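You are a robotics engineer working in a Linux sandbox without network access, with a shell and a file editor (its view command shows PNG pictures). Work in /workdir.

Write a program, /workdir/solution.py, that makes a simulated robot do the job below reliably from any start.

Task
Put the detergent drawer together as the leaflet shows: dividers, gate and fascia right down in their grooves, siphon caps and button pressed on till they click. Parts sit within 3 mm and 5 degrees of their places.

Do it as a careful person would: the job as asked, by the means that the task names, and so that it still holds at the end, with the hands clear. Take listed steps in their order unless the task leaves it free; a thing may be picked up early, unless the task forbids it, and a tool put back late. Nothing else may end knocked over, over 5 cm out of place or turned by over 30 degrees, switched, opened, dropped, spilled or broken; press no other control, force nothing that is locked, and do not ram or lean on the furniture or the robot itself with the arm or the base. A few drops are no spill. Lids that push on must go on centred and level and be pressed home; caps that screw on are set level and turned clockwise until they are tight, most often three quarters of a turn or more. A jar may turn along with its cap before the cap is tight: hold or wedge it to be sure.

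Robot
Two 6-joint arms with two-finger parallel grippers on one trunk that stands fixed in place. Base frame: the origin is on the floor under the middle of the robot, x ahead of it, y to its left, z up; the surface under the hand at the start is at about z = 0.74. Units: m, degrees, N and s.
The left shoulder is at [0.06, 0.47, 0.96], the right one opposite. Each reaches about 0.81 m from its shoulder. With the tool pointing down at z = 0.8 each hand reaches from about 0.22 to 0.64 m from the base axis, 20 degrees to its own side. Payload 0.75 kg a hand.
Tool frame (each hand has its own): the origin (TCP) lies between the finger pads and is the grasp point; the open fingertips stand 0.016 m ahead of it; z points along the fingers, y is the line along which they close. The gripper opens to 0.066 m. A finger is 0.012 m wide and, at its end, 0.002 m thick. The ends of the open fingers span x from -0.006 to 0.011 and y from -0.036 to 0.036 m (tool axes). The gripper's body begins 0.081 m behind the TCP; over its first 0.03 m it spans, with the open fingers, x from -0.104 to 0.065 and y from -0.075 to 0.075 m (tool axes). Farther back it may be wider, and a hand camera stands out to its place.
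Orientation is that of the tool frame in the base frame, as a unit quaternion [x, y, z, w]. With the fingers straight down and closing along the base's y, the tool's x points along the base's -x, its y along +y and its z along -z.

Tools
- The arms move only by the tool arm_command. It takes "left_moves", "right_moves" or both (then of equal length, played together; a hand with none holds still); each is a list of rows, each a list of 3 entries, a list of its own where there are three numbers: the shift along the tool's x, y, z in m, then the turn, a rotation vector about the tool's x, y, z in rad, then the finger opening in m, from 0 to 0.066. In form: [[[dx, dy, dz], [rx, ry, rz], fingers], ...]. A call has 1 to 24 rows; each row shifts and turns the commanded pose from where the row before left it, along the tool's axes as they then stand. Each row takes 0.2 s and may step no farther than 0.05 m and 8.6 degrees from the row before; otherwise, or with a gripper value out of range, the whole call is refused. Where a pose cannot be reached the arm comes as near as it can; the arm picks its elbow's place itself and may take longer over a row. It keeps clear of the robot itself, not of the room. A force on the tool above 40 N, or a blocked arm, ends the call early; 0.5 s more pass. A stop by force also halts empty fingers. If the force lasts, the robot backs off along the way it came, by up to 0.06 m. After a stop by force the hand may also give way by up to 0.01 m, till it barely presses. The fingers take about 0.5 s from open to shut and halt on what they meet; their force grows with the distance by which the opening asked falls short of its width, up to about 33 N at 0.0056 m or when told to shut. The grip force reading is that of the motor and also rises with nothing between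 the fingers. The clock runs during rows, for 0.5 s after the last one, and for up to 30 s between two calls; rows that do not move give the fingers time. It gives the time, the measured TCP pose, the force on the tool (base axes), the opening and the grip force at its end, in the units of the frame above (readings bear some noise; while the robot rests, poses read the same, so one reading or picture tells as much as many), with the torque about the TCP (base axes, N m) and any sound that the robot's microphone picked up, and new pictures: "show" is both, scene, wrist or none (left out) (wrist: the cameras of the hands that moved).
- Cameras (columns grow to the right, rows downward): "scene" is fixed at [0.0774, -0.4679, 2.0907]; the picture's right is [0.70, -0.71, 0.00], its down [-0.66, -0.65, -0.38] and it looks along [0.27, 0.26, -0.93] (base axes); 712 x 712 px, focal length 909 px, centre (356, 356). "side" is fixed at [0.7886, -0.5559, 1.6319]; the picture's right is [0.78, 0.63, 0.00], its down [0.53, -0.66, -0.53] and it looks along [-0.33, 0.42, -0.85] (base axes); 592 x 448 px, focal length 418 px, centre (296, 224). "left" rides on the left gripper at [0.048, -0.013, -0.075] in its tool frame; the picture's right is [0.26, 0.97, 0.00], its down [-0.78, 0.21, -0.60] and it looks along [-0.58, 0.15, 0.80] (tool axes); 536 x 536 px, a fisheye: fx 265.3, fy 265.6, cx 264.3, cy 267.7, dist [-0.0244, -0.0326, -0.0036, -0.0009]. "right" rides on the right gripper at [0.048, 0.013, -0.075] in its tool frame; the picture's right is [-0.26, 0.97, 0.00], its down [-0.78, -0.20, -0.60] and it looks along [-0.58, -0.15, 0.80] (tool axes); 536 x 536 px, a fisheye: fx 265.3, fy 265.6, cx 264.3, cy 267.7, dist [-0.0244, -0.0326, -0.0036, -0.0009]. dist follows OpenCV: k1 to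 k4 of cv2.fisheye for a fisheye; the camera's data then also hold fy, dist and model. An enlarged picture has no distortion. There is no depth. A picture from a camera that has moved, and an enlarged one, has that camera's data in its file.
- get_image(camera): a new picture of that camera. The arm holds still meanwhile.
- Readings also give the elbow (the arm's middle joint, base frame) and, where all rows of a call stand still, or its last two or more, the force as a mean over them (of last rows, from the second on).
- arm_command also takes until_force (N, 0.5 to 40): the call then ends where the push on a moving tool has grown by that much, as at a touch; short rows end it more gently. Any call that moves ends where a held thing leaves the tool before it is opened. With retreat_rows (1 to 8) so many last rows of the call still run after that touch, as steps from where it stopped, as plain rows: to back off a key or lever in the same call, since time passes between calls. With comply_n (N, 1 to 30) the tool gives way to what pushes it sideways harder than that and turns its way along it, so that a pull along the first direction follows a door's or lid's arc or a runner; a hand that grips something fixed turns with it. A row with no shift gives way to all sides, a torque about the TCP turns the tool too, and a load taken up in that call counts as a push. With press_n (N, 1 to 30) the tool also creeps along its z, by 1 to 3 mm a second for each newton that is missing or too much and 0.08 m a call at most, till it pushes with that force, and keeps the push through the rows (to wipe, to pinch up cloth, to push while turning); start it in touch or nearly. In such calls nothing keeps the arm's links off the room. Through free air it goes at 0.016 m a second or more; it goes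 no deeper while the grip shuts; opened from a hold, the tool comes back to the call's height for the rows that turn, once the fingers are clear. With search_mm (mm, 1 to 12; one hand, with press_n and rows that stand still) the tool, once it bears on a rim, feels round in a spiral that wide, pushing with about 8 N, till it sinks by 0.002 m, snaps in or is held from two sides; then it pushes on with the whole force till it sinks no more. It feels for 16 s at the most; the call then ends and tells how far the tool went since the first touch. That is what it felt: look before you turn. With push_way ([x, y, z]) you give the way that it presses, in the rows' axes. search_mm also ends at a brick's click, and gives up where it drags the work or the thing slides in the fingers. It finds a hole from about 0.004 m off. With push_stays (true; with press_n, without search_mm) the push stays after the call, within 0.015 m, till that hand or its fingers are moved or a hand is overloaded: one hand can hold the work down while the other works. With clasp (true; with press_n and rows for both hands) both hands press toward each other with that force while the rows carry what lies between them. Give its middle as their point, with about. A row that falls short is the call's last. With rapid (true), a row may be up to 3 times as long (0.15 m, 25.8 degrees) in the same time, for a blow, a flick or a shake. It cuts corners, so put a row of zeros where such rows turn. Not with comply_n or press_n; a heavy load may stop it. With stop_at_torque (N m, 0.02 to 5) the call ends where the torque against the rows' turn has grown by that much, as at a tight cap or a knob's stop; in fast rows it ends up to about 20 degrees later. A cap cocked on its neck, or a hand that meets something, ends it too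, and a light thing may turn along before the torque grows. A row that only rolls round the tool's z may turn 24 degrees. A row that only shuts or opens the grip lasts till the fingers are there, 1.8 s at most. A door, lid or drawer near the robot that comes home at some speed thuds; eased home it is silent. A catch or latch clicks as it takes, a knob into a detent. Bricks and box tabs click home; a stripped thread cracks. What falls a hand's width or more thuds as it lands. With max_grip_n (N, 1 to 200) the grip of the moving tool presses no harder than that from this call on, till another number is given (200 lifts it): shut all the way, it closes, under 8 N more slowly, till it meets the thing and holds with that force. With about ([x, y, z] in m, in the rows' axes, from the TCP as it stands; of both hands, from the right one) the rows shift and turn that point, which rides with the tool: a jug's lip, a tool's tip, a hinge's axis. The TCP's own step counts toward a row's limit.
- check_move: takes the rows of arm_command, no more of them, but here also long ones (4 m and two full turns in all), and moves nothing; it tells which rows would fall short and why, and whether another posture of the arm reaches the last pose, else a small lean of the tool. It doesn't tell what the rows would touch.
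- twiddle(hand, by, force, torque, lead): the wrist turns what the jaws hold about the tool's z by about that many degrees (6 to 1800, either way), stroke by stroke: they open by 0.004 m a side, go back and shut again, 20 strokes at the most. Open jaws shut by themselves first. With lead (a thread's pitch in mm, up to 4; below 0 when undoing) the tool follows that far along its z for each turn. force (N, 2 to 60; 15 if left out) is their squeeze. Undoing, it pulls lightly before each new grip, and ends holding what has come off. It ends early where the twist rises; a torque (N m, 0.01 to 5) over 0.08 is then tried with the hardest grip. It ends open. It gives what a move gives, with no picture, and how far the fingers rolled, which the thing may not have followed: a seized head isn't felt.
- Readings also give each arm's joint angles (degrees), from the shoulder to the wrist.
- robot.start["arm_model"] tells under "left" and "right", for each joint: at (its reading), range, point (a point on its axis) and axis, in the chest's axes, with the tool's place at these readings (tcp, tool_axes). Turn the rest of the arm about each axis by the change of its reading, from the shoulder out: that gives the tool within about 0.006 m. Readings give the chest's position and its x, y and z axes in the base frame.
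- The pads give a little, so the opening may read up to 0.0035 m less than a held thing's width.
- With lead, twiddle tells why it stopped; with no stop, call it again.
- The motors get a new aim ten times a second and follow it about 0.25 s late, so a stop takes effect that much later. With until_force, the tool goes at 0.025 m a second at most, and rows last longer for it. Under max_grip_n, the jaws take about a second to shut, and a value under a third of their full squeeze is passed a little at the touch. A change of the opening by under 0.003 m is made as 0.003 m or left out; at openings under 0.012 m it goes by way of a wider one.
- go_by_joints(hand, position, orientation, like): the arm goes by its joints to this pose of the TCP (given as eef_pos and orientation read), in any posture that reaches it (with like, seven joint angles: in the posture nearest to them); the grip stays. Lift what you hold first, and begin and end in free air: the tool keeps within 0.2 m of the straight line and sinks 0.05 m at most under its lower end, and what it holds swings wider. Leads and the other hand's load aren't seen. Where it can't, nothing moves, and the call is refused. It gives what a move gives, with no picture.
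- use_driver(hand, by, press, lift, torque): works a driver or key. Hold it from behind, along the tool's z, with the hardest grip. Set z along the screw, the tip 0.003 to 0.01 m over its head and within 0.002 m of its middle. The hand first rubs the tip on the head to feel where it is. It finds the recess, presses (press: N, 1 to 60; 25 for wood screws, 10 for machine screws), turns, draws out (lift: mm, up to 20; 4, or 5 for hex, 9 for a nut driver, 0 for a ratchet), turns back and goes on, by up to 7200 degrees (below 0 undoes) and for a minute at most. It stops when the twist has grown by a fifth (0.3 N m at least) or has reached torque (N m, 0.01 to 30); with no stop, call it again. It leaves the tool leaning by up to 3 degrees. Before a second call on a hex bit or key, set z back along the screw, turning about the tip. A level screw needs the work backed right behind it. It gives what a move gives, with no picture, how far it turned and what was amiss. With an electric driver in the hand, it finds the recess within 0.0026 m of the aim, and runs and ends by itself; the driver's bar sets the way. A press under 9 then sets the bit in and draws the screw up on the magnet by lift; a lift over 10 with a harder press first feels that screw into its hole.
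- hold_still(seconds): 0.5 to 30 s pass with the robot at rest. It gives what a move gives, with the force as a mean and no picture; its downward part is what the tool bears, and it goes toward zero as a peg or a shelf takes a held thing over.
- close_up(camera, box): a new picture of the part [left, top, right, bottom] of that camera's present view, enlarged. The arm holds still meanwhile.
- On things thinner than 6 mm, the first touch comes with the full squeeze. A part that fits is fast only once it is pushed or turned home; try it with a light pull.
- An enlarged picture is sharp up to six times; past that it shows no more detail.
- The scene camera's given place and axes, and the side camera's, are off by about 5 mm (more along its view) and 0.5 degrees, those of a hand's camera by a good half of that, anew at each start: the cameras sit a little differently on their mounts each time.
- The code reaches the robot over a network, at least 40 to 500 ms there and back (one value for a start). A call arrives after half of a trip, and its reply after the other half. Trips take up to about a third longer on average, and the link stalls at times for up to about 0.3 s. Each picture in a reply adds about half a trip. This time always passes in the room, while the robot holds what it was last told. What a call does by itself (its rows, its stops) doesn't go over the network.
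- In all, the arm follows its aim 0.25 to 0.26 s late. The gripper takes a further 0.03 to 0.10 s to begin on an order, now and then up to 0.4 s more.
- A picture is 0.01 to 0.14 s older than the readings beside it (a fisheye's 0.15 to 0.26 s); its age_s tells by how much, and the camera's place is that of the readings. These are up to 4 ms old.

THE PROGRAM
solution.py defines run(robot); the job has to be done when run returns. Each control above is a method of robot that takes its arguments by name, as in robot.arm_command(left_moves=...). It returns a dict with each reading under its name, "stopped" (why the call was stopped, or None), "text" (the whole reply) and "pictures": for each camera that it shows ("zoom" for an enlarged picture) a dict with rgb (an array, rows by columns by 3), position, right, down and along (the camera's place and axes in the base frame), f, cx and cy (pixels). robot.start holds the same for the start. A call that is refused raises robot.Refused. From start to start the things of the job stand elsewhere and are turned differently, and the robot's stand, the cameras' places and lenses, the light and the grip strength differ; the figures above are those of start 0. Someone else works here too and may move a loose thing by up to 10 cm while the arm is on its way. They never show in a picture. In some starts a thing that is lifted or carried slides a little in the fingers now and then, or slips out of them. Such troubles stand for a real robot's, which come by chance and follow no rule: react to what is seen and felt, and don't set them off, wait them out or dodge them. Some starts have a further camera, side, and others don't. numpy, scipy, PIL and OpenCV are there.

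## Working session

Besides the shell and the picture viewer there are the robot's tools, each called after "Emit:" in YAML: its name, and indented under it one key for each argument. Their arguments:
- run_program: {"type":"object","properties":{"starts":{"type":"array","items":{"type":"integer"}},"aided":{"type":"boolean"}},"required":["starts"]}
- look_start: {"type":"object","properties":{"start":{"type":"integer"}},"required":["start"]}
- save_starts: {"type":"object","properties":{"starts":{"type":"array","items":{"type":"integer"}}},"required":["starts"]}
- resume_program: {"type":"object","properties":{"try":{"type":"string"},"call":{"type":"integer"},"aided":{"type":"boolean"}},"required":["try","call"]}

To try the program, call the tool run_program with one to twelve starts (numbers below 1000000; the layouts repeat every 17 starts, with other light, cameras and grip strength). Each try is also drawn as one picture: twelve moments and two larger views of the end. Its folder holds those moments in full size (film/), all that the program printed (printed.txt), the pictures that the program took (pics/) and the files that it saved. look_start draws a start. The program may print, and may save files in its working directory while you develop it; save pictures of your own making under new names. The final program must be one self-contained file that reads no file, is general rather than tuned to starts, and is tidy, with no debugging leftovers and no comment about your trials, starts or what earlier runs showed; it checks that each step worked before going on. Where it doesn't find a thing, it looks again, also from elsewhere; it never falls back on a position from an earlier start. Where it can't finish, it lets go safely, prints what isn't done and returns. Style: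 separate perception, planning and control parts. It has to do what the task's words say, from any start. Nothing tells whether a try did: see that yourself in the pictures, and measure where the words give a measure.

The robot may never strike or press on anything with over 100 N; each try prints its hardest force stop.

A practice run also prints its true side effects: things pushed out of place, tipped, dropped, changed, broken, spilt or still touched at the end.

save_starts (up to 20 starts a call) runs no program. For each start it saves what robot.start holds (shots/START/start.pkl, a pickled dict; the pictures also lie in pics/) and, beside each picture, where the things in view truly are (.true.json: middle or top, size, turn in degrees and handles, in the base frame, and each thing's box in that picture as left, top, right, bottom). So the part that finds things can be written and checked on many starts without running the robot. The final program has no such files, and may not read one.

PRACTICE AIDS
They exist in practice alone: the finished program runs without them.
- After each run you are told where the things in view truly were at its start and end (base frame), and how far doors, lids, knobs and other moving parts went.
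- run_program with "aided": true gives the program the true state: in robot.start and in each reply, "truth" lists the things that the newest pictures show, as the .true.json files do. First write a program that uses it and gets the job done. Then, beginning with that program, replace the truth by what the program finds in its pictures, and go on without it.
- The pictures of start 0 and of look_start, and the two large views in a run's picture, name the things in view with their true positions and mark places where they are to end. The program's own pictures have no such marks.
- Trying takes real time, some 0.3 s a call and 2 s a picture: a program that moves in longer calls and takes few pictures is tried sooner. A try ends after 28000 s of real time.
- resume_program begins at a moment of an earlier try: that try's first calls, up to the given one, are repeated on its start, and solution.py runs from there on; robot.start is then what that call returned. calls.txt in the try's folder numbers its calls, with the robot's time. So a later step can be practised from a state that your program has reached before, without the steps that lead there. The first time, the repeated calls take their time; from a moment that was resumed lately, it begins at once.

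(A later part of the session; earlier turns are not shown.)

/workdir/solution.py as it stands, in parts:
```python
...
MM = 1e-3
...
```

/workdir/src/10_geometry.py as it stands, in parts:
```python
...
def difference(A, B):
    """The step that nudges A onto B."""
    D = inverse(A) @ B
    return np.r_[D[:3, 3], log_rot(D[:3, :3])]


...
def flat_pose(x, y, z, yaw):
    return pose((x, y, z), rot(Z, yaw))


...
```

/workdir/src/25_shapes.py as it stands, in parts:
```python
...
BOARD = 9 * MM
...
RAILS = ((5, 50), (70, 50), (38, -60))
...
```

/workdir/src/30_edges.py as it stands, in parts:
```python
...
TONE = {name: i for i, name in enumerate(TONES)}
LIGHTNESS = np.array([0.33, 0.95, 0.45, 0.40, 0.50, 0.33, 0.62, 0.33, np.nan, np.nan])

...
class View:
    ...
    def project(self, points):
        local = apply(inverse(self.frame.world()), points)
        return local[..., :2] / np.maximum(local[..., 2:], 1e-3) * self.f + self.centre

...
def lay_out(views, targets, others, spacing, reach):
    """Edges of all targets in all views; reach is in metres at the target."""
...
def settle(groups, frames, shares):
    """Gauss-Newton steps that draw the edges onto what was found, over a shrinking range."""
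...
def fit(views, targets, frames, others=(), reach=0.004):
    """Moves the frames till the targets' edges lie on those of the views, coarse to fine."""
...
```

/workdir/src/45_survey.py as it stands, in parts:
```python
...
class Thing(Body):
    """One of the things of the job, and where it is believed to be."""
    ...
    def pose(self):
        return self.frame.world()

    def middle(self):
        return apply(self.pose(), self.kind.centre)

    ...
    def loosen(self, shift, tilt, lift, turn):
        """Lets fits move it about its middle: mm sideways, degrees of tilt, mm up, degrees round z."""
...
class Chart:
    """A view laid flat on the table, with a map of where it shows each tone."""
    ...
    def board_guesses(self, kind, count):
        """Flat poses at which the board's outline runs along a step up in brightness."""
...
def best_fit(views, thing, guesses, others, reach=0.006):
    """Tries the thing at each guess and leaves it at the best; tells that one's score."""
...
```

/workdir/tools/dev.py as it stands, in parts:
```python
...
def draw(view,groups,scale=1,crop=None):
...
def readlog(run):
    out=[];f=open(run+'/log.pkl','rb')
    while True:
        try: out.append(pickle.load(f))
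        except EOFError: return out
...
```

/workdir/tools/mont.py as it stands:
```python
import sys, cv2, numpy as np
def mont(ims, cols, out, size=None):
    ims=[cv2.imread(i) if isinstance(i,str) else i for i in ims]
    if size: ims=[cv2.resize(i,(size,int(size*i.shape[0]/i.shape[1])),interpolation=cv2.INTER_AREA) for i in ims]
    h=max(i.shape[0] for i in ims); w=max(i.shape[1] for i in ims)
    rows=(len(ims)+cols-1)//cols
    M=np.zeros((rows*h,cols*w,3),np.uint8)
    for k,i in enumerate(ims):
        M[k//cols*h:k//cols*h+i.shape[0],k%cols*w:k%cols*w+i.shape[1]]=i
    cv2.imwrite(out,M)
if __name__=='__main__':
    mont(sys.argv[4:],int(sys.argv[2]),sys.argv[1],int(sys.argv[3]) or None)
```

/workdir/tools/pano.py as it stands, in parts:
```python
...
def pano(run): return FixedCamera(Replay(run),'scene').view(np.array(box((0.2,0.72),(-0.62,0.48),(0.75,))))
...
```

```bash
cd /workdir && sed -i 's/0.50, 0.33, 0.62, 0.33, np.nan, np.nan/0.50, np.nan, 0.62, 0.33, np.nan, np.nan/' src/30_edges.py && cat > exp/short.py <<'E'
import sys,time;sys.path.insert(0,'tools')
from pano import *
ims=[]
for s in (23,27,26,18):
    r=f'runs/013_start{s}';F=pickle.load(open(r+'/found.pkl','rb'));v=pano(r)
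    known=[Thing(n,T) for n,T in F if n!='short divider']
    for t in known[:3]: t.loosen(15,.02,.02,3)
    fit([v],known[:3],[v.frame]+[t.frame for t in known[:3]],[],.003)
    B=[t for t in known if t.name=='divider board'][0];S=[]
    for x,y in RAILS[:2]:
        t=Thing('short divider',B.pose()@flat_pose(x*MM,y*MM,BOARD,90));T0=t.pose()
        print(s,round(best_fit([v],t,[T0],known,.004),2),difference(T0,t.pose())/U);S.append(t)
    g=lay_out([v],S+[B],known,4,0.002);im=np.clip(draw(v,g,2),0,255).astype(np.uint8)
    c=(v.project((S[0].middle()+S[1].middle())/2)*2).astype(int);ims.append(im[c[1]-250:c[1]+250,c[0]-250:c[0]+250])
cv2.imwrite('view/a.png',np.hstack(ims))
E
rm view/a.png; python3 exp/short.py
```

```text
23 0.52 [ 4.017  0.836  0.002  0.653 -1.265 -0.392]
23 0.46 [ 3.723  0.577  0.008  0.545 -0.892 -0.243]
27 0.42 [ 0.678  0.59  -0.042  0.667 -0.421 -0.167]
27 0.41 [ 0.748  0.447 -0.025  0.637 -0.461 -0.133]
26 0.1 [ 3.674 -1.344 -0.041  0.757 -2.515 -5.494]
26 0.09 [ 2.609  0.476  0.072 -0.415 -2.012 -5.249]
18 0.5 [ 0.484  0.722 -0.045  0.799 -0.628 -0.203]
18 0.49 [ 0.45   0.469 -0.027  0.673 -0.604 -0.152]
```

View /workdir/view/a.png

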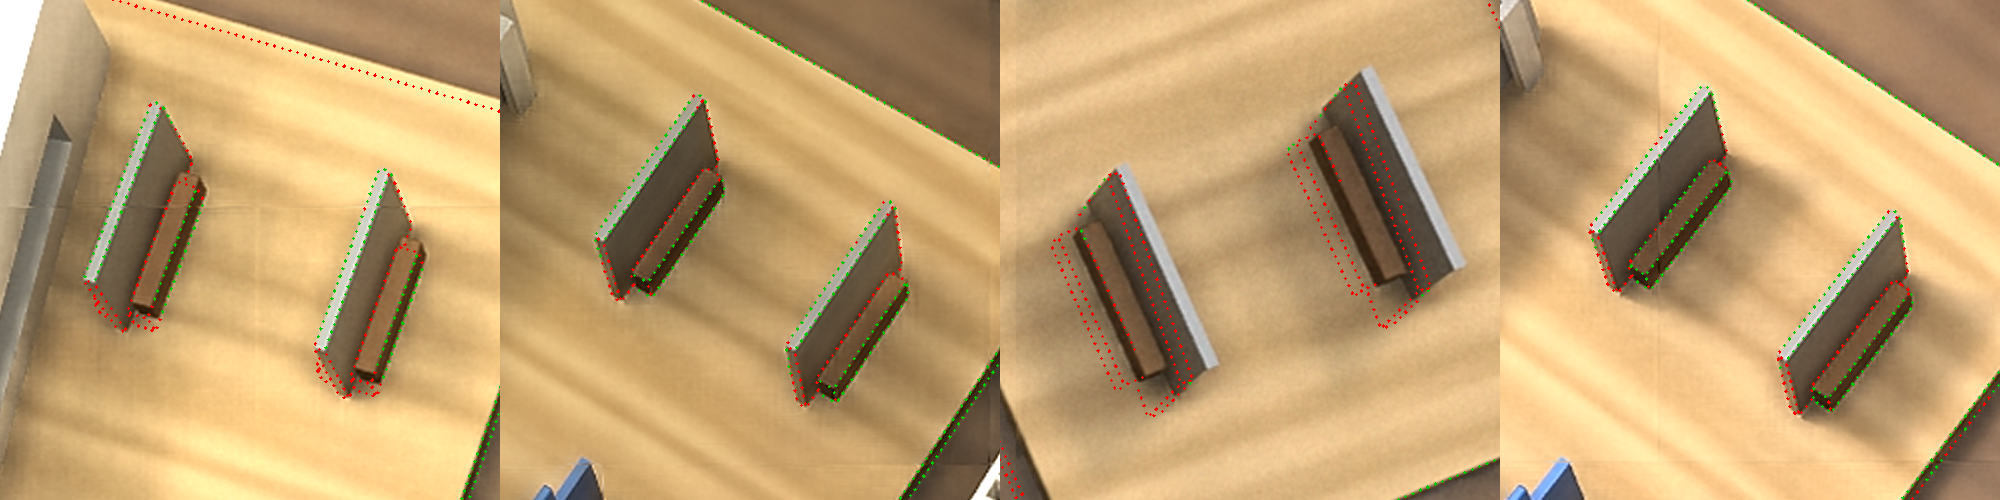

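```bash
cd /workdir && cat > exp/short.py <<'E'
import sys,time;sys.path.insert(0,'tools')
from pano import *
ims=[]
for s,nm in ((23,'divider board'),(26,'divider board'),(31,'divider board'),(31,'siphon board'),(27,'siphon board'),(25,'siphon board')):
    r=f'runs/013_start{s}';F=pickle.load(open(r+'/found.pkl','rb'));v=pano(r)
    known=[Thing(n,T) for n,T in F]
    for t in known[:3]: t.loosen(15,.02,.02,3)
    fit([v],known[:3],[v.frame]+[t.frame for t in known[:3]],[],.003)
    B=[t for t in known if t.name==nm][0]
    g=lay_out([v],[B],known[3:],5,0.002);im=np.clip(draw(v,g,.8),0,255).astype(np.uint8);im=cv2.copyMakeBorder(im,400,400,400,400,0)
    c=(v.project(B.middle())*.8).astype(int)+400;ims.append(im[c[1]-300:c[1]+300,c[0]-300:c[0]+300])
cv2.imwrite('view/a.png',np.vstack([np.hstack(ims[:3]),np.hstack(ims[3:])]))
E
rm view/a.png; python3 exp/short.py
```

```text
(no output)
```

View /workdir/view/a.png

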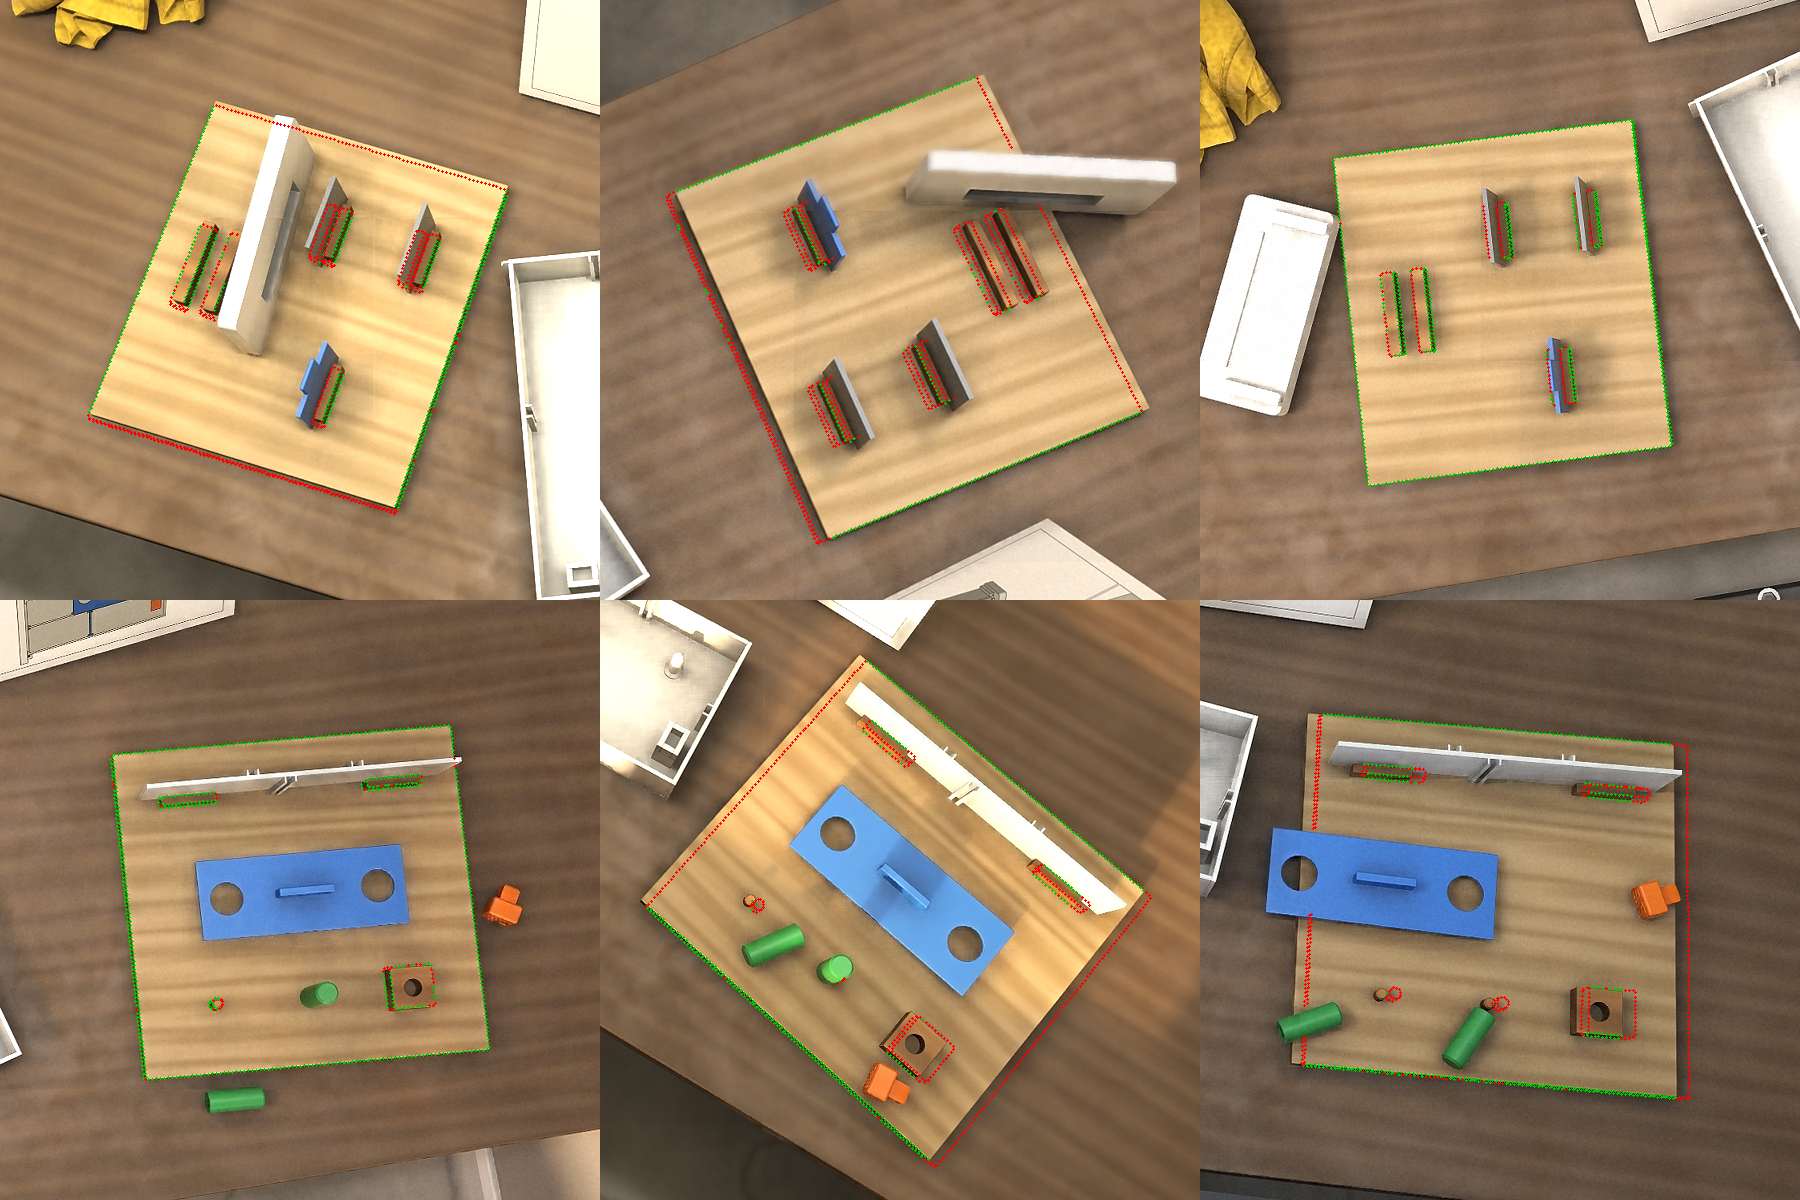

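```bash
cd /workdir && cat > exp/dbg.py <<'E'
import sys,time;sys.path.insert(0,'tools')
from pano import *
r='runs/013_start25';F=pickle.load(open(r+'/found.pkl','rb'));v=pano(r)
c=Chart(v);t=Thing('siphon board',dict(F)['siphon board']);T0=t.pose()
for T in c.board_guesses(t.kind,3): print('guess',difference(T0,T)/U)
t.loosen(15,.05,.05,5)
for r in (.012,.0048,.0019):
    G=lay_out([v],[t],[],11,r);g=G[0]
    for sh in (0.5, 0.5, 0.4, 0.3, 0.25, 0.2, 0.15, 0.15):
        settle(G,[t.frame],(sh,));print(r,sh,(difference(T0,t.pose())/U)[[0,1,5]])
    if r==.012:
        for side in (-1,1):
            m=np.abs(g.points[:,0]-side*.125)<1e-4
            print(side,g.reach,g.pitch,np.c_[g.points[m,2]*1000,g.polarity[m],g.found[m,:2],g.quality[m,:2]][::9])
E
python3 exp/dbg.py
```

```text
guess [ -10.742   -1.298    0.042    0.061   -0.037 -179.479]
guess [-539.77    -7.358   -0.316   -0.061    0.036  179.021]
0.012 0.5 [-6.022 -0.595 -0.045]
0.012 0.5 [-7.52  -0.758 -0.058]
0.012 0.4 [-7.975 -0.752 -0.063]
0.012 0.3 [-8.243 -0.621 -0.073]
0.012 0.25 [-8.379 -0.479 -0.088]
0.012 0.2 [-8.494 -0.333 -0.101]
0.012 0.15 [-8.606 -0.205 -0.096]
0.012 0.15 [-8.631 -0.157 -0.09 ]
-1 21.586393446700814 1.349149590418801 [[  0.      0.    -14.55    4.483   0.984   0.031]
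 [  0.      0.    -14.846 -19.563   0.986   0.   ]
 [  0.      0.    -18.94    3.954   0.003   0.003]
 [  0.      0.    -14.903  -3.947   0.987   0.035]
 [  0.      0.    -14.975 -19.95    0.986   0.276]
 [  9.      1.    -19.563 -18.703   0.      0.   ]
 [  9.      1.    -17.615 -13.627   0.988   0.007]
 [  9.      1.    -17.947   3.468   0.978   0.097]
 [  9.      1.    -17.451 -12.473   0.987   0.022]
 [  9.      1.    -17.69  -13.655   0.985   0.   ]]
1 21.586393446700814 1.349149590418801 [[  4.5     0.     -1.151  12.457   0.072   0.035]
 [  9.     -1.     -1.553 -13.084   0.069   0.033]
 [  9.     -1.    -13.302   2.909   0.017   0.017]
 [  9.     -1.     -5.767 -10.973   0.009   0.007]
 [  9.     -1.    -12.543   0.408   0.016   0.004]]
0.0048 0.5 [-9.636 -0.238  0.002]
0.0048 0.5 [-9.798 -0.25   0.022]
0.0048 0.4 [-9.854 -0.253  0.026]
0.0048 0.3 [-9.91  -0.258  0.024]
0.0048 0.25 [-9.967 -0.274  0.022]
0.0048 0.2 [-10.061  -0.314   0.017]
0.0048 0.15 [-10.195  -0.385   0.014]
0.0048 0.15 [-10.286  -0.412   0.021]
0.0019 0.5 [-10.387  -0.345   0.024]
0.0019 0.5 [-10.404  -0.332   0.026]
0.0019 0.4 [-10.411  -0.349   0.026]
0.0019 0.3 [-10.424  -0.367   0.02 ]
0.0019 0.25 [-10.447  -0.367   0.007]
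0.0019 0.2 [-10.483  -0.362  -0.006]
0.0019 0.15 [-10.518  -0.36   -0.012]
0.0019 0.15 [-10.553  -0.36   -0.013]
```

```bash
cd /workdir && (python3 exp/surv.py 17 18 19 21 22 & python3 exp/surv.py 23 24 25 26 27 31; wait) 2>&1 | tail -14 | cut -d']' -f3- ; cat exp/m_finger.py; cat exp/e8.py exp/e9.py; python3 -c "
import pickle;d=pickle.load(open('shots/0/start.pkl','rb'));print(d['arm_model']['right']);print({k:v for k,v in d['pictures']['right'].items() if k!='rgb'})"
```

```text
 draw:0.74 siph:0.56 divi:0.49 leaf:0.52 cove:0.58 gate:0.56 cap:0.77 cap:0.75 butt:0.59 long:0.70 fasc:0.66 shor:0.78 shor:0.69  
 draw:0.67 siph:0.64 divi:0.60 leaf:?0.68 cove:0.70 gate:0.53 cap:0.82 cap:0.73 butt:0.62 long:0.63 fasc:0.53 shor:0.52 shor:0.46  
 draw:0.64 divi:0.44 siph:0.43 leaf:?0.70 cove:0.69 gate:0.52 cap:0.74 cap:0.56 long:0.64 fasc:0.58 shor:0.64 shor:0.62 MISSING ['button']
 draw:0.70 siph:0.52 divi:0.48 leaf:?0.68 cove:0.71 gate:0.54 cap:0.72 cap:0.61 butt:0.60 long:0.67 fasc:0.60 shor:0.50 shor:0.49  
 draw:0.81 divi:0.52 siph:0.42 leaf:0.67 cove:0.70 gate:0.54 cap:0.71 cap:0.68 butt:0.53 long:0.78 fasc:0.65 shor:0.66 shor:0.63  
 draw:0.65 siph:0.64 divi:0.45 leaf:?0.75 cove:0.59 gate:0.55 cap:0.73 cap:0.64 butt:0.42 long:0.74 fasc:0.53 shor:0.65 shor:0.59  
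 draw:0.71 siph:0.66 divi:0.63 leaf:?0.62 cove:0.55 gate:0.32 cap:0.68 cap:0.73 butt:0.39 long:0.74 fasc:0.72 shor:0.61 shor:0.52  

 draw:0.59 divi:0.62 siph:0.54 leaf:?0.41 cove:0.69 gate:0.54 cap:0.75 cap:0.68 butt:0.62 fasc:0.86 long:0.78 shor:0.56 shor:0.59  
 draw:0.41 divi:0.42 siph:0.36 leaf:0.68 cove:0.73 gate:0.53 cap:0.68 cap:0.61 butt:0.56 long:0.66 fasc:0.61 shor:0.44 shor:0.41  
 draw:0.56 siph:0.39 divi:0.37 leaf:?0.45 cove:0.75 gate:0.47 cap:0.72 cap:0.60 butt:0.72 fasc:0.83 long:0.79 shor:0.58 shor:0.57  
import sys;sys.path[:0]=['/workdir/tools','/workdir/exp']
from pfit import *
files=sorted(glob.glob('runs/007_start1/pics/*zoom.png'));log=readlog('runs/007_start1')
Z_=[];last=None
for n,kw,r,t in log:
    if 'right_eef_pos' in r: last=r
    if n=='close_up': Z_.append((kw,last))
def finger(p,s):
    return [[(x,s*y,16) for x in (p['x0'],p['x1']) for y in (p['y0'],p['y1'])]+[(x,s*y,-44) for x in (p['X0'],p['X1']) for y in (p['Y0'],p['Y1'])]]
P=dict(x0=-6,x1=6,y0=0,y1=2,X0=-27,X1=27,Y0=0,Y1=22);free=list(P)
pairs=[];mounts={}
for side in ('right','left'):
    st=log[0][2];Xc=inverse(pose(st[side+'_eef_pos'],Rotation.from_quat(st[side+'_orientation']).as_matrix()))@campose(st['pictures'][side])
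    cam=mounts[side]=Frame(Xc,spread=(3,3,3,.3,.3,.3))
    for f,(kw,r) in zip(files,Z_):
        if kw['camera']==side and kw['box'][0]==160:
            v=View(pic(f),cam);w=r[side+'_width'];print(w,end=' ')
            pairs.append((v,[(s,Frame(pose((0,s*w/2,0)))) for s in (-1,1)]))
frames=list(mounts.values());P0=dict(P);P=dict(P)
for reach in (0.005,0.004,0.002,0.001,0.001):
    groups=[]
    for v,fs in pairs:
        B=[Body([Solid(finger(P,s)[0],'peg')],f) for s,f in fs]
        for b,(s,f) in zip(B,fs): b.s=s
        groups+=lay_out([v],B,[],5,reach)
    for g in groups:
        keep=g.outline&(g.points[:,2]>-0.025);g.weight=g.weight*keep
        ix=g.body.solids[0].edges[g.source[:,1]]
        def pts(p):
            V=np.array(finger(p,g.body.s)[0])*MM;return V[ix[:,0]]*(1-g.share[:,None])+V[ix[:,1]]*g.share[:,None]
        g.dP=np.stack([(pts({**P,k:P[k]+.01})-pts(P))/.01 for k in free],-1)
    n=12;N=n+len(free)
    for share in (.5,.4,.3,.2,.15,.1):
        H=np.zeros((N,N));G=np.zeros(N)
        for g in groups:
            s=max(share*g.reach,.9*g.pitch);miss,tr=g.pull(s)
            J=np.hstack([g.jacobian(f) for f in frames]+[np.einsum('ni,nik->nk',g.jacobian(g.body.frame)[:,:3],g.dP)])
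            tr=tr/s**2/4;H+=(J*tr[:,None]).T@J;G+=J.T@(tr*miss)
        for k,f in enumerate(frames):
            b=slice(6*k,6*k+6);H[b,b]+=f.information;G[b]-=f.information@difference(f.expected,f.T)
        for k,nm in enumerate(free):
            sg=0.05 if nm=='x0' else 3;H[n+k,n+k]+=1/sg**2;G[n+k]-=(P[nm]-P0[nm])/sg**2
        d=np.linalg.solve(H,G)
        for k,f in enumerate(frames): f.T=nudged(f.T,d[6*k:6*k+6])
        for k,nm in enumerate(free): P[nm]+=d[n+k]
        for g in groups: g.points=g.points+g.dP@d[n:]
sd=np.sqrt(np.diag(np.linalg.inv(H)))
print(' '.join(f'{k}={P[k]:.2f}({s:.2f})' for k,s in zip(free,sd[n:])))
for k,f in enumerate(frames): print(f.expected[:3,3],(f.T[:3,3]-f.expected[:3,3])/MM,difference(f.expected,f.T)/U,sd[6*k:6*k+6]/U)
mont([draw(pairs[k][0],groups) for k in (0,2,4,5,8,9)],3,'view/a.png',440)
DOWN=np.diag([-1.,1,-1])
def run(robot):
    robot=Log(robot);A=Arm(robot,'right');K=A.kinematics
    def mv(*steps):
        r=robot.arm_command(right_moves=[[list(map(float,s)),[0,0,0],0.066] for s in steps]);return A._read_pose(r)
    rng=np.random.default_rng(0)
    for p,yaw,tilt in (((0.42,-0.12,0.85),10,15),((0.40,-0.40,0.83),-20,0),((0.50,-0.1,0.85),40,35)):
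        T0=pose(p,rot(Z,yaw)@rot(Y,-tilt)@DOWN);A.line(T0,0.15);R=A.command[:3,:3];cur=A.command[:3,3].copy()
        J=np.linalg.inv(K.jacobian(K.solve(T0)))[:3,:3]@R.T;dq=J@[0,0,-0.03];print('dq',np.degrees(dq))
        s=np.where(dq>=0,1,-1);ex=np.linalg.solve(J,-s*np.maximum(np.abs(dq),np.radians([0.8,3,2.2])));print('ex',ex*1000)
        def down(c,deeper=0):
            nonlocal cur
            pts=[c+ex,c+ex,c+ex,c+(ex+[0,0,0.015])/2,c+[0,0,0.015],c+[0,0,0.010],c+[0,0,0.005],c]+[c-[0,0,0.004*(k+1)] for k in range(deeper)]
            M=mv(*(np.diff([cur]+pts,axis=0)@R));cur=pts[-1];return M[:3,3]
        c=np.zeros(3)
        for i in range(2):
            g=T0[:3,3]+rng.normal(size=3)*0.005;o=[]
            for k in range(5):
                o.append(down(g+c)-g);last=c;c=c-o[-1]*(1 if k+i==0 else 0.7)
            print(' '.join(str((x*1000).round(1)) for x in o))
            print('   again',((down(g+last)-g)*1000).round(1),'deeper',[((down(g+last,d)-g)*1000).round(1) for d in (1,2,3)])
            down(g+last);robot.hold_still(seconds=2);a=mv([0,0,0])[:3,3]-g;o=[a]+[mv(R.T@[0,0,-0.004])[:3,3]-g for d in (1,2,3)];cur=cur-[0,0,0.012]
            print('   paused',' '.join(str((x*1000).round(1)) for x in o))
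        A.command=pose(cur,R);A.note(A._read_pose(robot.hold_still(seconds=0.5)))
DOWN=np.diag([-1.,1,-1])
def run(robot):
    robot=Log(robot)
    for side,s in (('left',1),('right',-1)):
        A=Arm(robot,side);K=A.kinematics
        T=pose(K.shoulder+rot(Z,s*65)@[0.27,0,0.12],rot(Z,s*65)@DOWN);q=K.solve(T)
        n=int(gap(A.command,T)[0]/0.03)+5
        A._send([A.q+(q-A.q)*(k+1)/n for k in range(n)])
    r=robot.get_image(camera='scene');p=r['pictures']['scene']
    v=View(p,Frame(pose(p['position'],np.c_[p['right'],p['down'],p['along']])))
    tr=r['truth'];tr=tr['things'] if isinstance(tr,dict) else tr
    if isinstance(tr,dict): tr=tr['scene']
    _pickle.dump(r['truth'],open('truth.pkl','wb'))
    for t in tr:
        if 'leaflet' in t['name'] or 'short' in t['name'] or 'gate' in t['name']: continue
        c=v.project(np.array(t['centre']));h=max(59,(norm(t['size'])/2+0.02)*v.f/norm(t['centre']-v.frame.T[:3,3]))
        c=np.clip(c,h,711-h)
        robot.close_up(camera='scene',box=[int(x) for x in (c[0]-h,c[1]-h,c[0]+h,c[1]+h)])
{'at': [42.23, 13.45, 0.0, 81.6, -0.02, 85.84, 41.96], 'range': [[-175.0, 175.0], [-104.0, 70.0], [0.0, 0.0], [2.0, 178.0], [-175.0, 175.0], [-105.0, 126.0], [-175.0, 175.0]], 'point': [[0.06, -0.47, -0.0481], [0.06, -0.47, 0.0], [0.06, -0.47, 0.0], [0.1546, -0.3842, 0.2779], [0.3021, -0.2503, 0.2603], [0.3758, -0.1833, 0.2515], [0.3747, -0.1845, 0.1468]], 'axis': [[0.0, 0.0, 1.0], [-0.6721, 0.7405, 0.0], [0.0, 0.0, 0.0], [-0.6721, 0.7405, 0.0], [0.7376, 0.6695, -0.088], [-0.6721, 0.7404, -0.0004], [-0.0112, -0.0107, -0.9999]], 'slides': [False, False, False, False, False, False, False], 'tcp': [0.3737, -0.1855, 0.0518], 'tool_axes': [[-0.9999, -0.0039, 0.0105], [-0.004, 0.9999, -0.0107], [-0.0104, -0.0107, -0.9999]]}
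{'position': array([ 0.326 , -0.1723,  1.0859]), 'right': array([ 0.2529,  0.9674, -0.0134]), 'down': array([ 0.7824, -0.1963,  0.5911]), 'along': array([ 0.5691, -0.16  , -0.8065]), 'f': 265.3, 'cx': 264.3, 'cy': 267.7, 'fy': 265.6, 'dist': array([-0.0244, -0.0326, -0.0036, -0.0009]), 'model': 'fisheye', 'age_s': 0.22}
```

View /workdir/start0/pics/000_right.png

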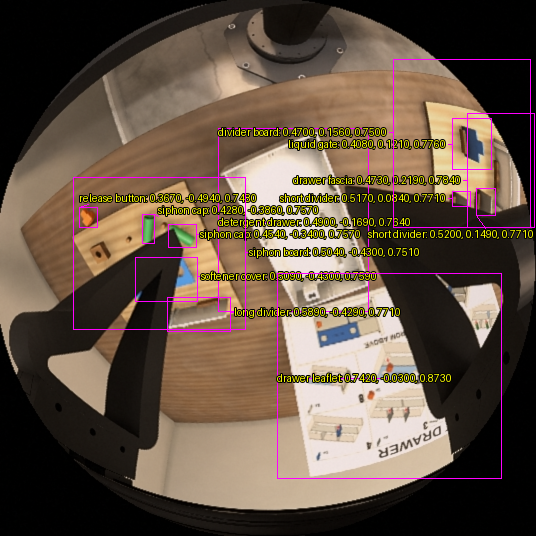

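```bash
cd /workdir && rm -f view/a.png; python3 exp/m_finger.py; python3 - <<'E'
import sys;sys.path.insert(0,'tools')
from dev import *
log=readlog('runs/007_start1')
for (n,kw,r,t),f in zip([l for l in log if l[0]=='close_up'],sorted(glob.glob('runs/007_start1/pics/*zoom.png'))):
    p=r['pictures']['zoom'];print(kw,p['f'],p['cx'],p['cy'],cv2.imread(f).shape)
print([l[2] for l in log if l[0]=='arm_command'][-1])
E
```

```text
0.066 0.045 0.025 0.01 0.0 0.066 0.045 0.025 0.01 0.0 x0=-5.99(0.05) x1=4.07(0.12) y0=-0.03(0.04) y1=1.63(0.12) X0=-26.69(0.50) X1=16.41(0.32) Y0=5.74(0.12) Y1=27.46(0.43)
[ 0.048  0.012 -0.074] [-3.789 -1.055 -2.852] [-0.06   4.858  0.059 -0.373  0.025  0.411] [0.19  0.372 0.218 0.204 0.101 0.052]
[ 0.049 -0.012 -0.075] [-3.799 -2.168  3.7  ] [-3.067  0.284  4.831  0.423 -0.153 -0.214] [0.181 0.36  0.207 0.205 0.1   0.051]
{'camera': 'scene', 'box': [348, 181, 519, 353]} 2414.5 35.2 724.4 (712, 712, 3)
{'camera': 'scene', 'box': [187, 443, 371, 627]} 2257.0 654.0 -336.7 (712, 712, 3)
{'camera': 'right', 'box': [160, 130, 370, 340]} 564.8 265.7 359.4 (536, 536, 3)
{'camera': 'right', 'box': [0, 0, 536, 536]} 125.0 267.8 267.8 (536, 536, 3)
{'camera': 'right', 'box': [160, 130, 370, 340]} 564.8 265.7 359.4 (536, 536, 3)
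{'camera': 'right', 'box': [0, 0, 536, 536]} 125.0 267.8 267.8 (536, 536, 3)
{'camera': 'right', 'box': [160, 130, 370, 340]} 564.8 265.7 359.4 (536, 536, 3)
{'camera': 'right', 'box': [0, 0, 536, 536]} 125.0 267.8 267.8 (536, 536, 3)
{'camera': 'right', 'box': [160, 130, 370, 340]} 564.8 265.7 359.4 (536, 536, 3)
{'camera': 'right', 'box': [0, 0, 536, 536]} 125.0 267.8 267.8 (536, 536, 3)
{'camera': 'right', 'box': [160, 130, 370, 340]} 564.8 265.7 359.4 (536, 536, 3)
{'camera': 'right', 'box': [0, 0, 536, 536]} 125.0 267.8 267.8 (536, 536, 3)
{'camera': 'left', 'box': [160, 130, 370, 340]} 564.8 265.7 359.4 (536, 536, 3)
{'camera': 'left', 'box': [0, 0, 536, 536]} 125.0 267.8 267.8 (536, 536, 3)
{'camera': 'left', 'box': [160, 130, 370, 340]} 564.8 265.7 359.4 (536, 536, 3)
{'camera': 'left', 'box': [0, 0, 536, 536]} 125.0 267.8 267.8 (536, 536, 3)
{'camera': 'left', 'box': [160, 130, 370, 340]} 564.8 265.7 359.4 (536, 536, 3)
{'camera': 'left', 'box': [0, 0, 536, 536]} 125.0 267.8 267.8 (536, 536, 3)
{'camera': 'left', 'box': [160, 130, 370, 340]} 564.8 265.7 359.4 (536, 536, 3)
{'camera': 'left', 'box': [0, 0, 536, 536]} 125.0 267.8 267.8 (536, 536, 3)
{'camera': 'left', 'box': [160, 130, 370, 340]} 564.8 265.7 359.4 (536, 536, 3)
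{'camera': 'left', 'box': [0, 0, 536, 536]} 125.0 267.8 267.8 (536, 536, 3)
{'camera': 'scene', 'box': [189, 153, 438, 402]} 1667.8 477.5 580.5 (712, 712, 3)
{'camera': 'scene', 'box': [189, 153, 438, 402]} 1667.8 477.5 580.5 (712, 712, 3)
{'camera': 'scene', 'box': [189, 153, 438, 402]} 1667.8 477.5 580.5 (712, 712, 3)
{'stopped': None, 'text': "time: 123.0\nleft_eef_pos: [0.199, 0.4495, 1.0484]\nleft_orientation: [0.0, 1.0, -0.005, 0.002]\nleft_wrist_force: [0.1, -0.4, -0.2]\nleft_mean force: [0.17, 0.04, 0.01]\nleft_wrist_torque: [0.02, 0.0, -0.01]\nleft_width: 0.0658\nleft_grip_force: 0.1\nleft_joint angles: [7.5, -42.6, 0.0, 127.4, 0.6, 94.9, 7.5]\nleft_elbow: [-0.098, 0.4909, 1.221]\nright_eef_pos: [0.429, -0.1024, 0.8681]\nright_orientation: [0.008, 0.998, 0.024, 0.049]\nright_wrist_force: [7.5, 6.7, -1.3]\nright_mean force: [7.2, 7.21, -1.28]\nright_wrist_torque: [-0.08, 0.12, 0.02]\nright_width: 0.02\nright_grip_force: 0.1\nright_joint angles: [45.7, 34.7, 0.0, 76.0, -2.4, 63.5, 47.6]\nright_elbow: [0.2131, -0.3129, 1.1728]\nright joints allow a turn about the tool's z of: [120.0, -220.0]\nchest position: [0.0, -0.0001, 0.9601]\nchest axes: [[1.0, 0.0, 0.0], [0.0, 1.0, 0.0], [0.0, 0.0, 1.0]]", 'time': 123.0, 'left_eef_pos': [0.199, 0.4495, 1.0484], 'left_orientation': [0.0, 1.0, -0.005, 0.002], 'left_wrist_force': [0.1, -0.4, -0.2], 'left_mean force': [0.17, 0.04, 0.01], 'left_wrist_torque': [0.02, 0.0, -0.01], 'left_width': 0.0658, 'left_grip_force': 0.1, 'left_joint angles': [7.5, -42.6, 0.0, 127.4, 0.6, 94.9, 7.5], 'left_elbow': [-0.098, 0.4909, 1.221], 'right_eef_pos': [0.429, -0.1024, 0.8681], 'right_orientation': [0.008, 0.998, 0.024, 0.049], 'right_wrist_force': [7.5, 6.7, -1.3], 'right_mean force': [7.2, 7.21, -1.28], 'right_wrist_torque': [-0.08, 0.12,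 0.02], 'right_width': 0.02, 'right_grip_force': 0.1, 'right_joint angles': [45.7, 34.7, 0.0, 76.0, -2.4, 63.5, 47.6], 'right_elbow': [0.2131, -0.3129, 1.1728], "right joints allow a turn about the tool's z of": [120.0, -220.0], 'chest position': [0.0, -0.0001, 0.9601], 'chest axes': [[1.0, 0.0, 0.0], [0.0, 1.0, 0.0], [0.0, 0.0, 1.0]], 'pictures': {}}
```

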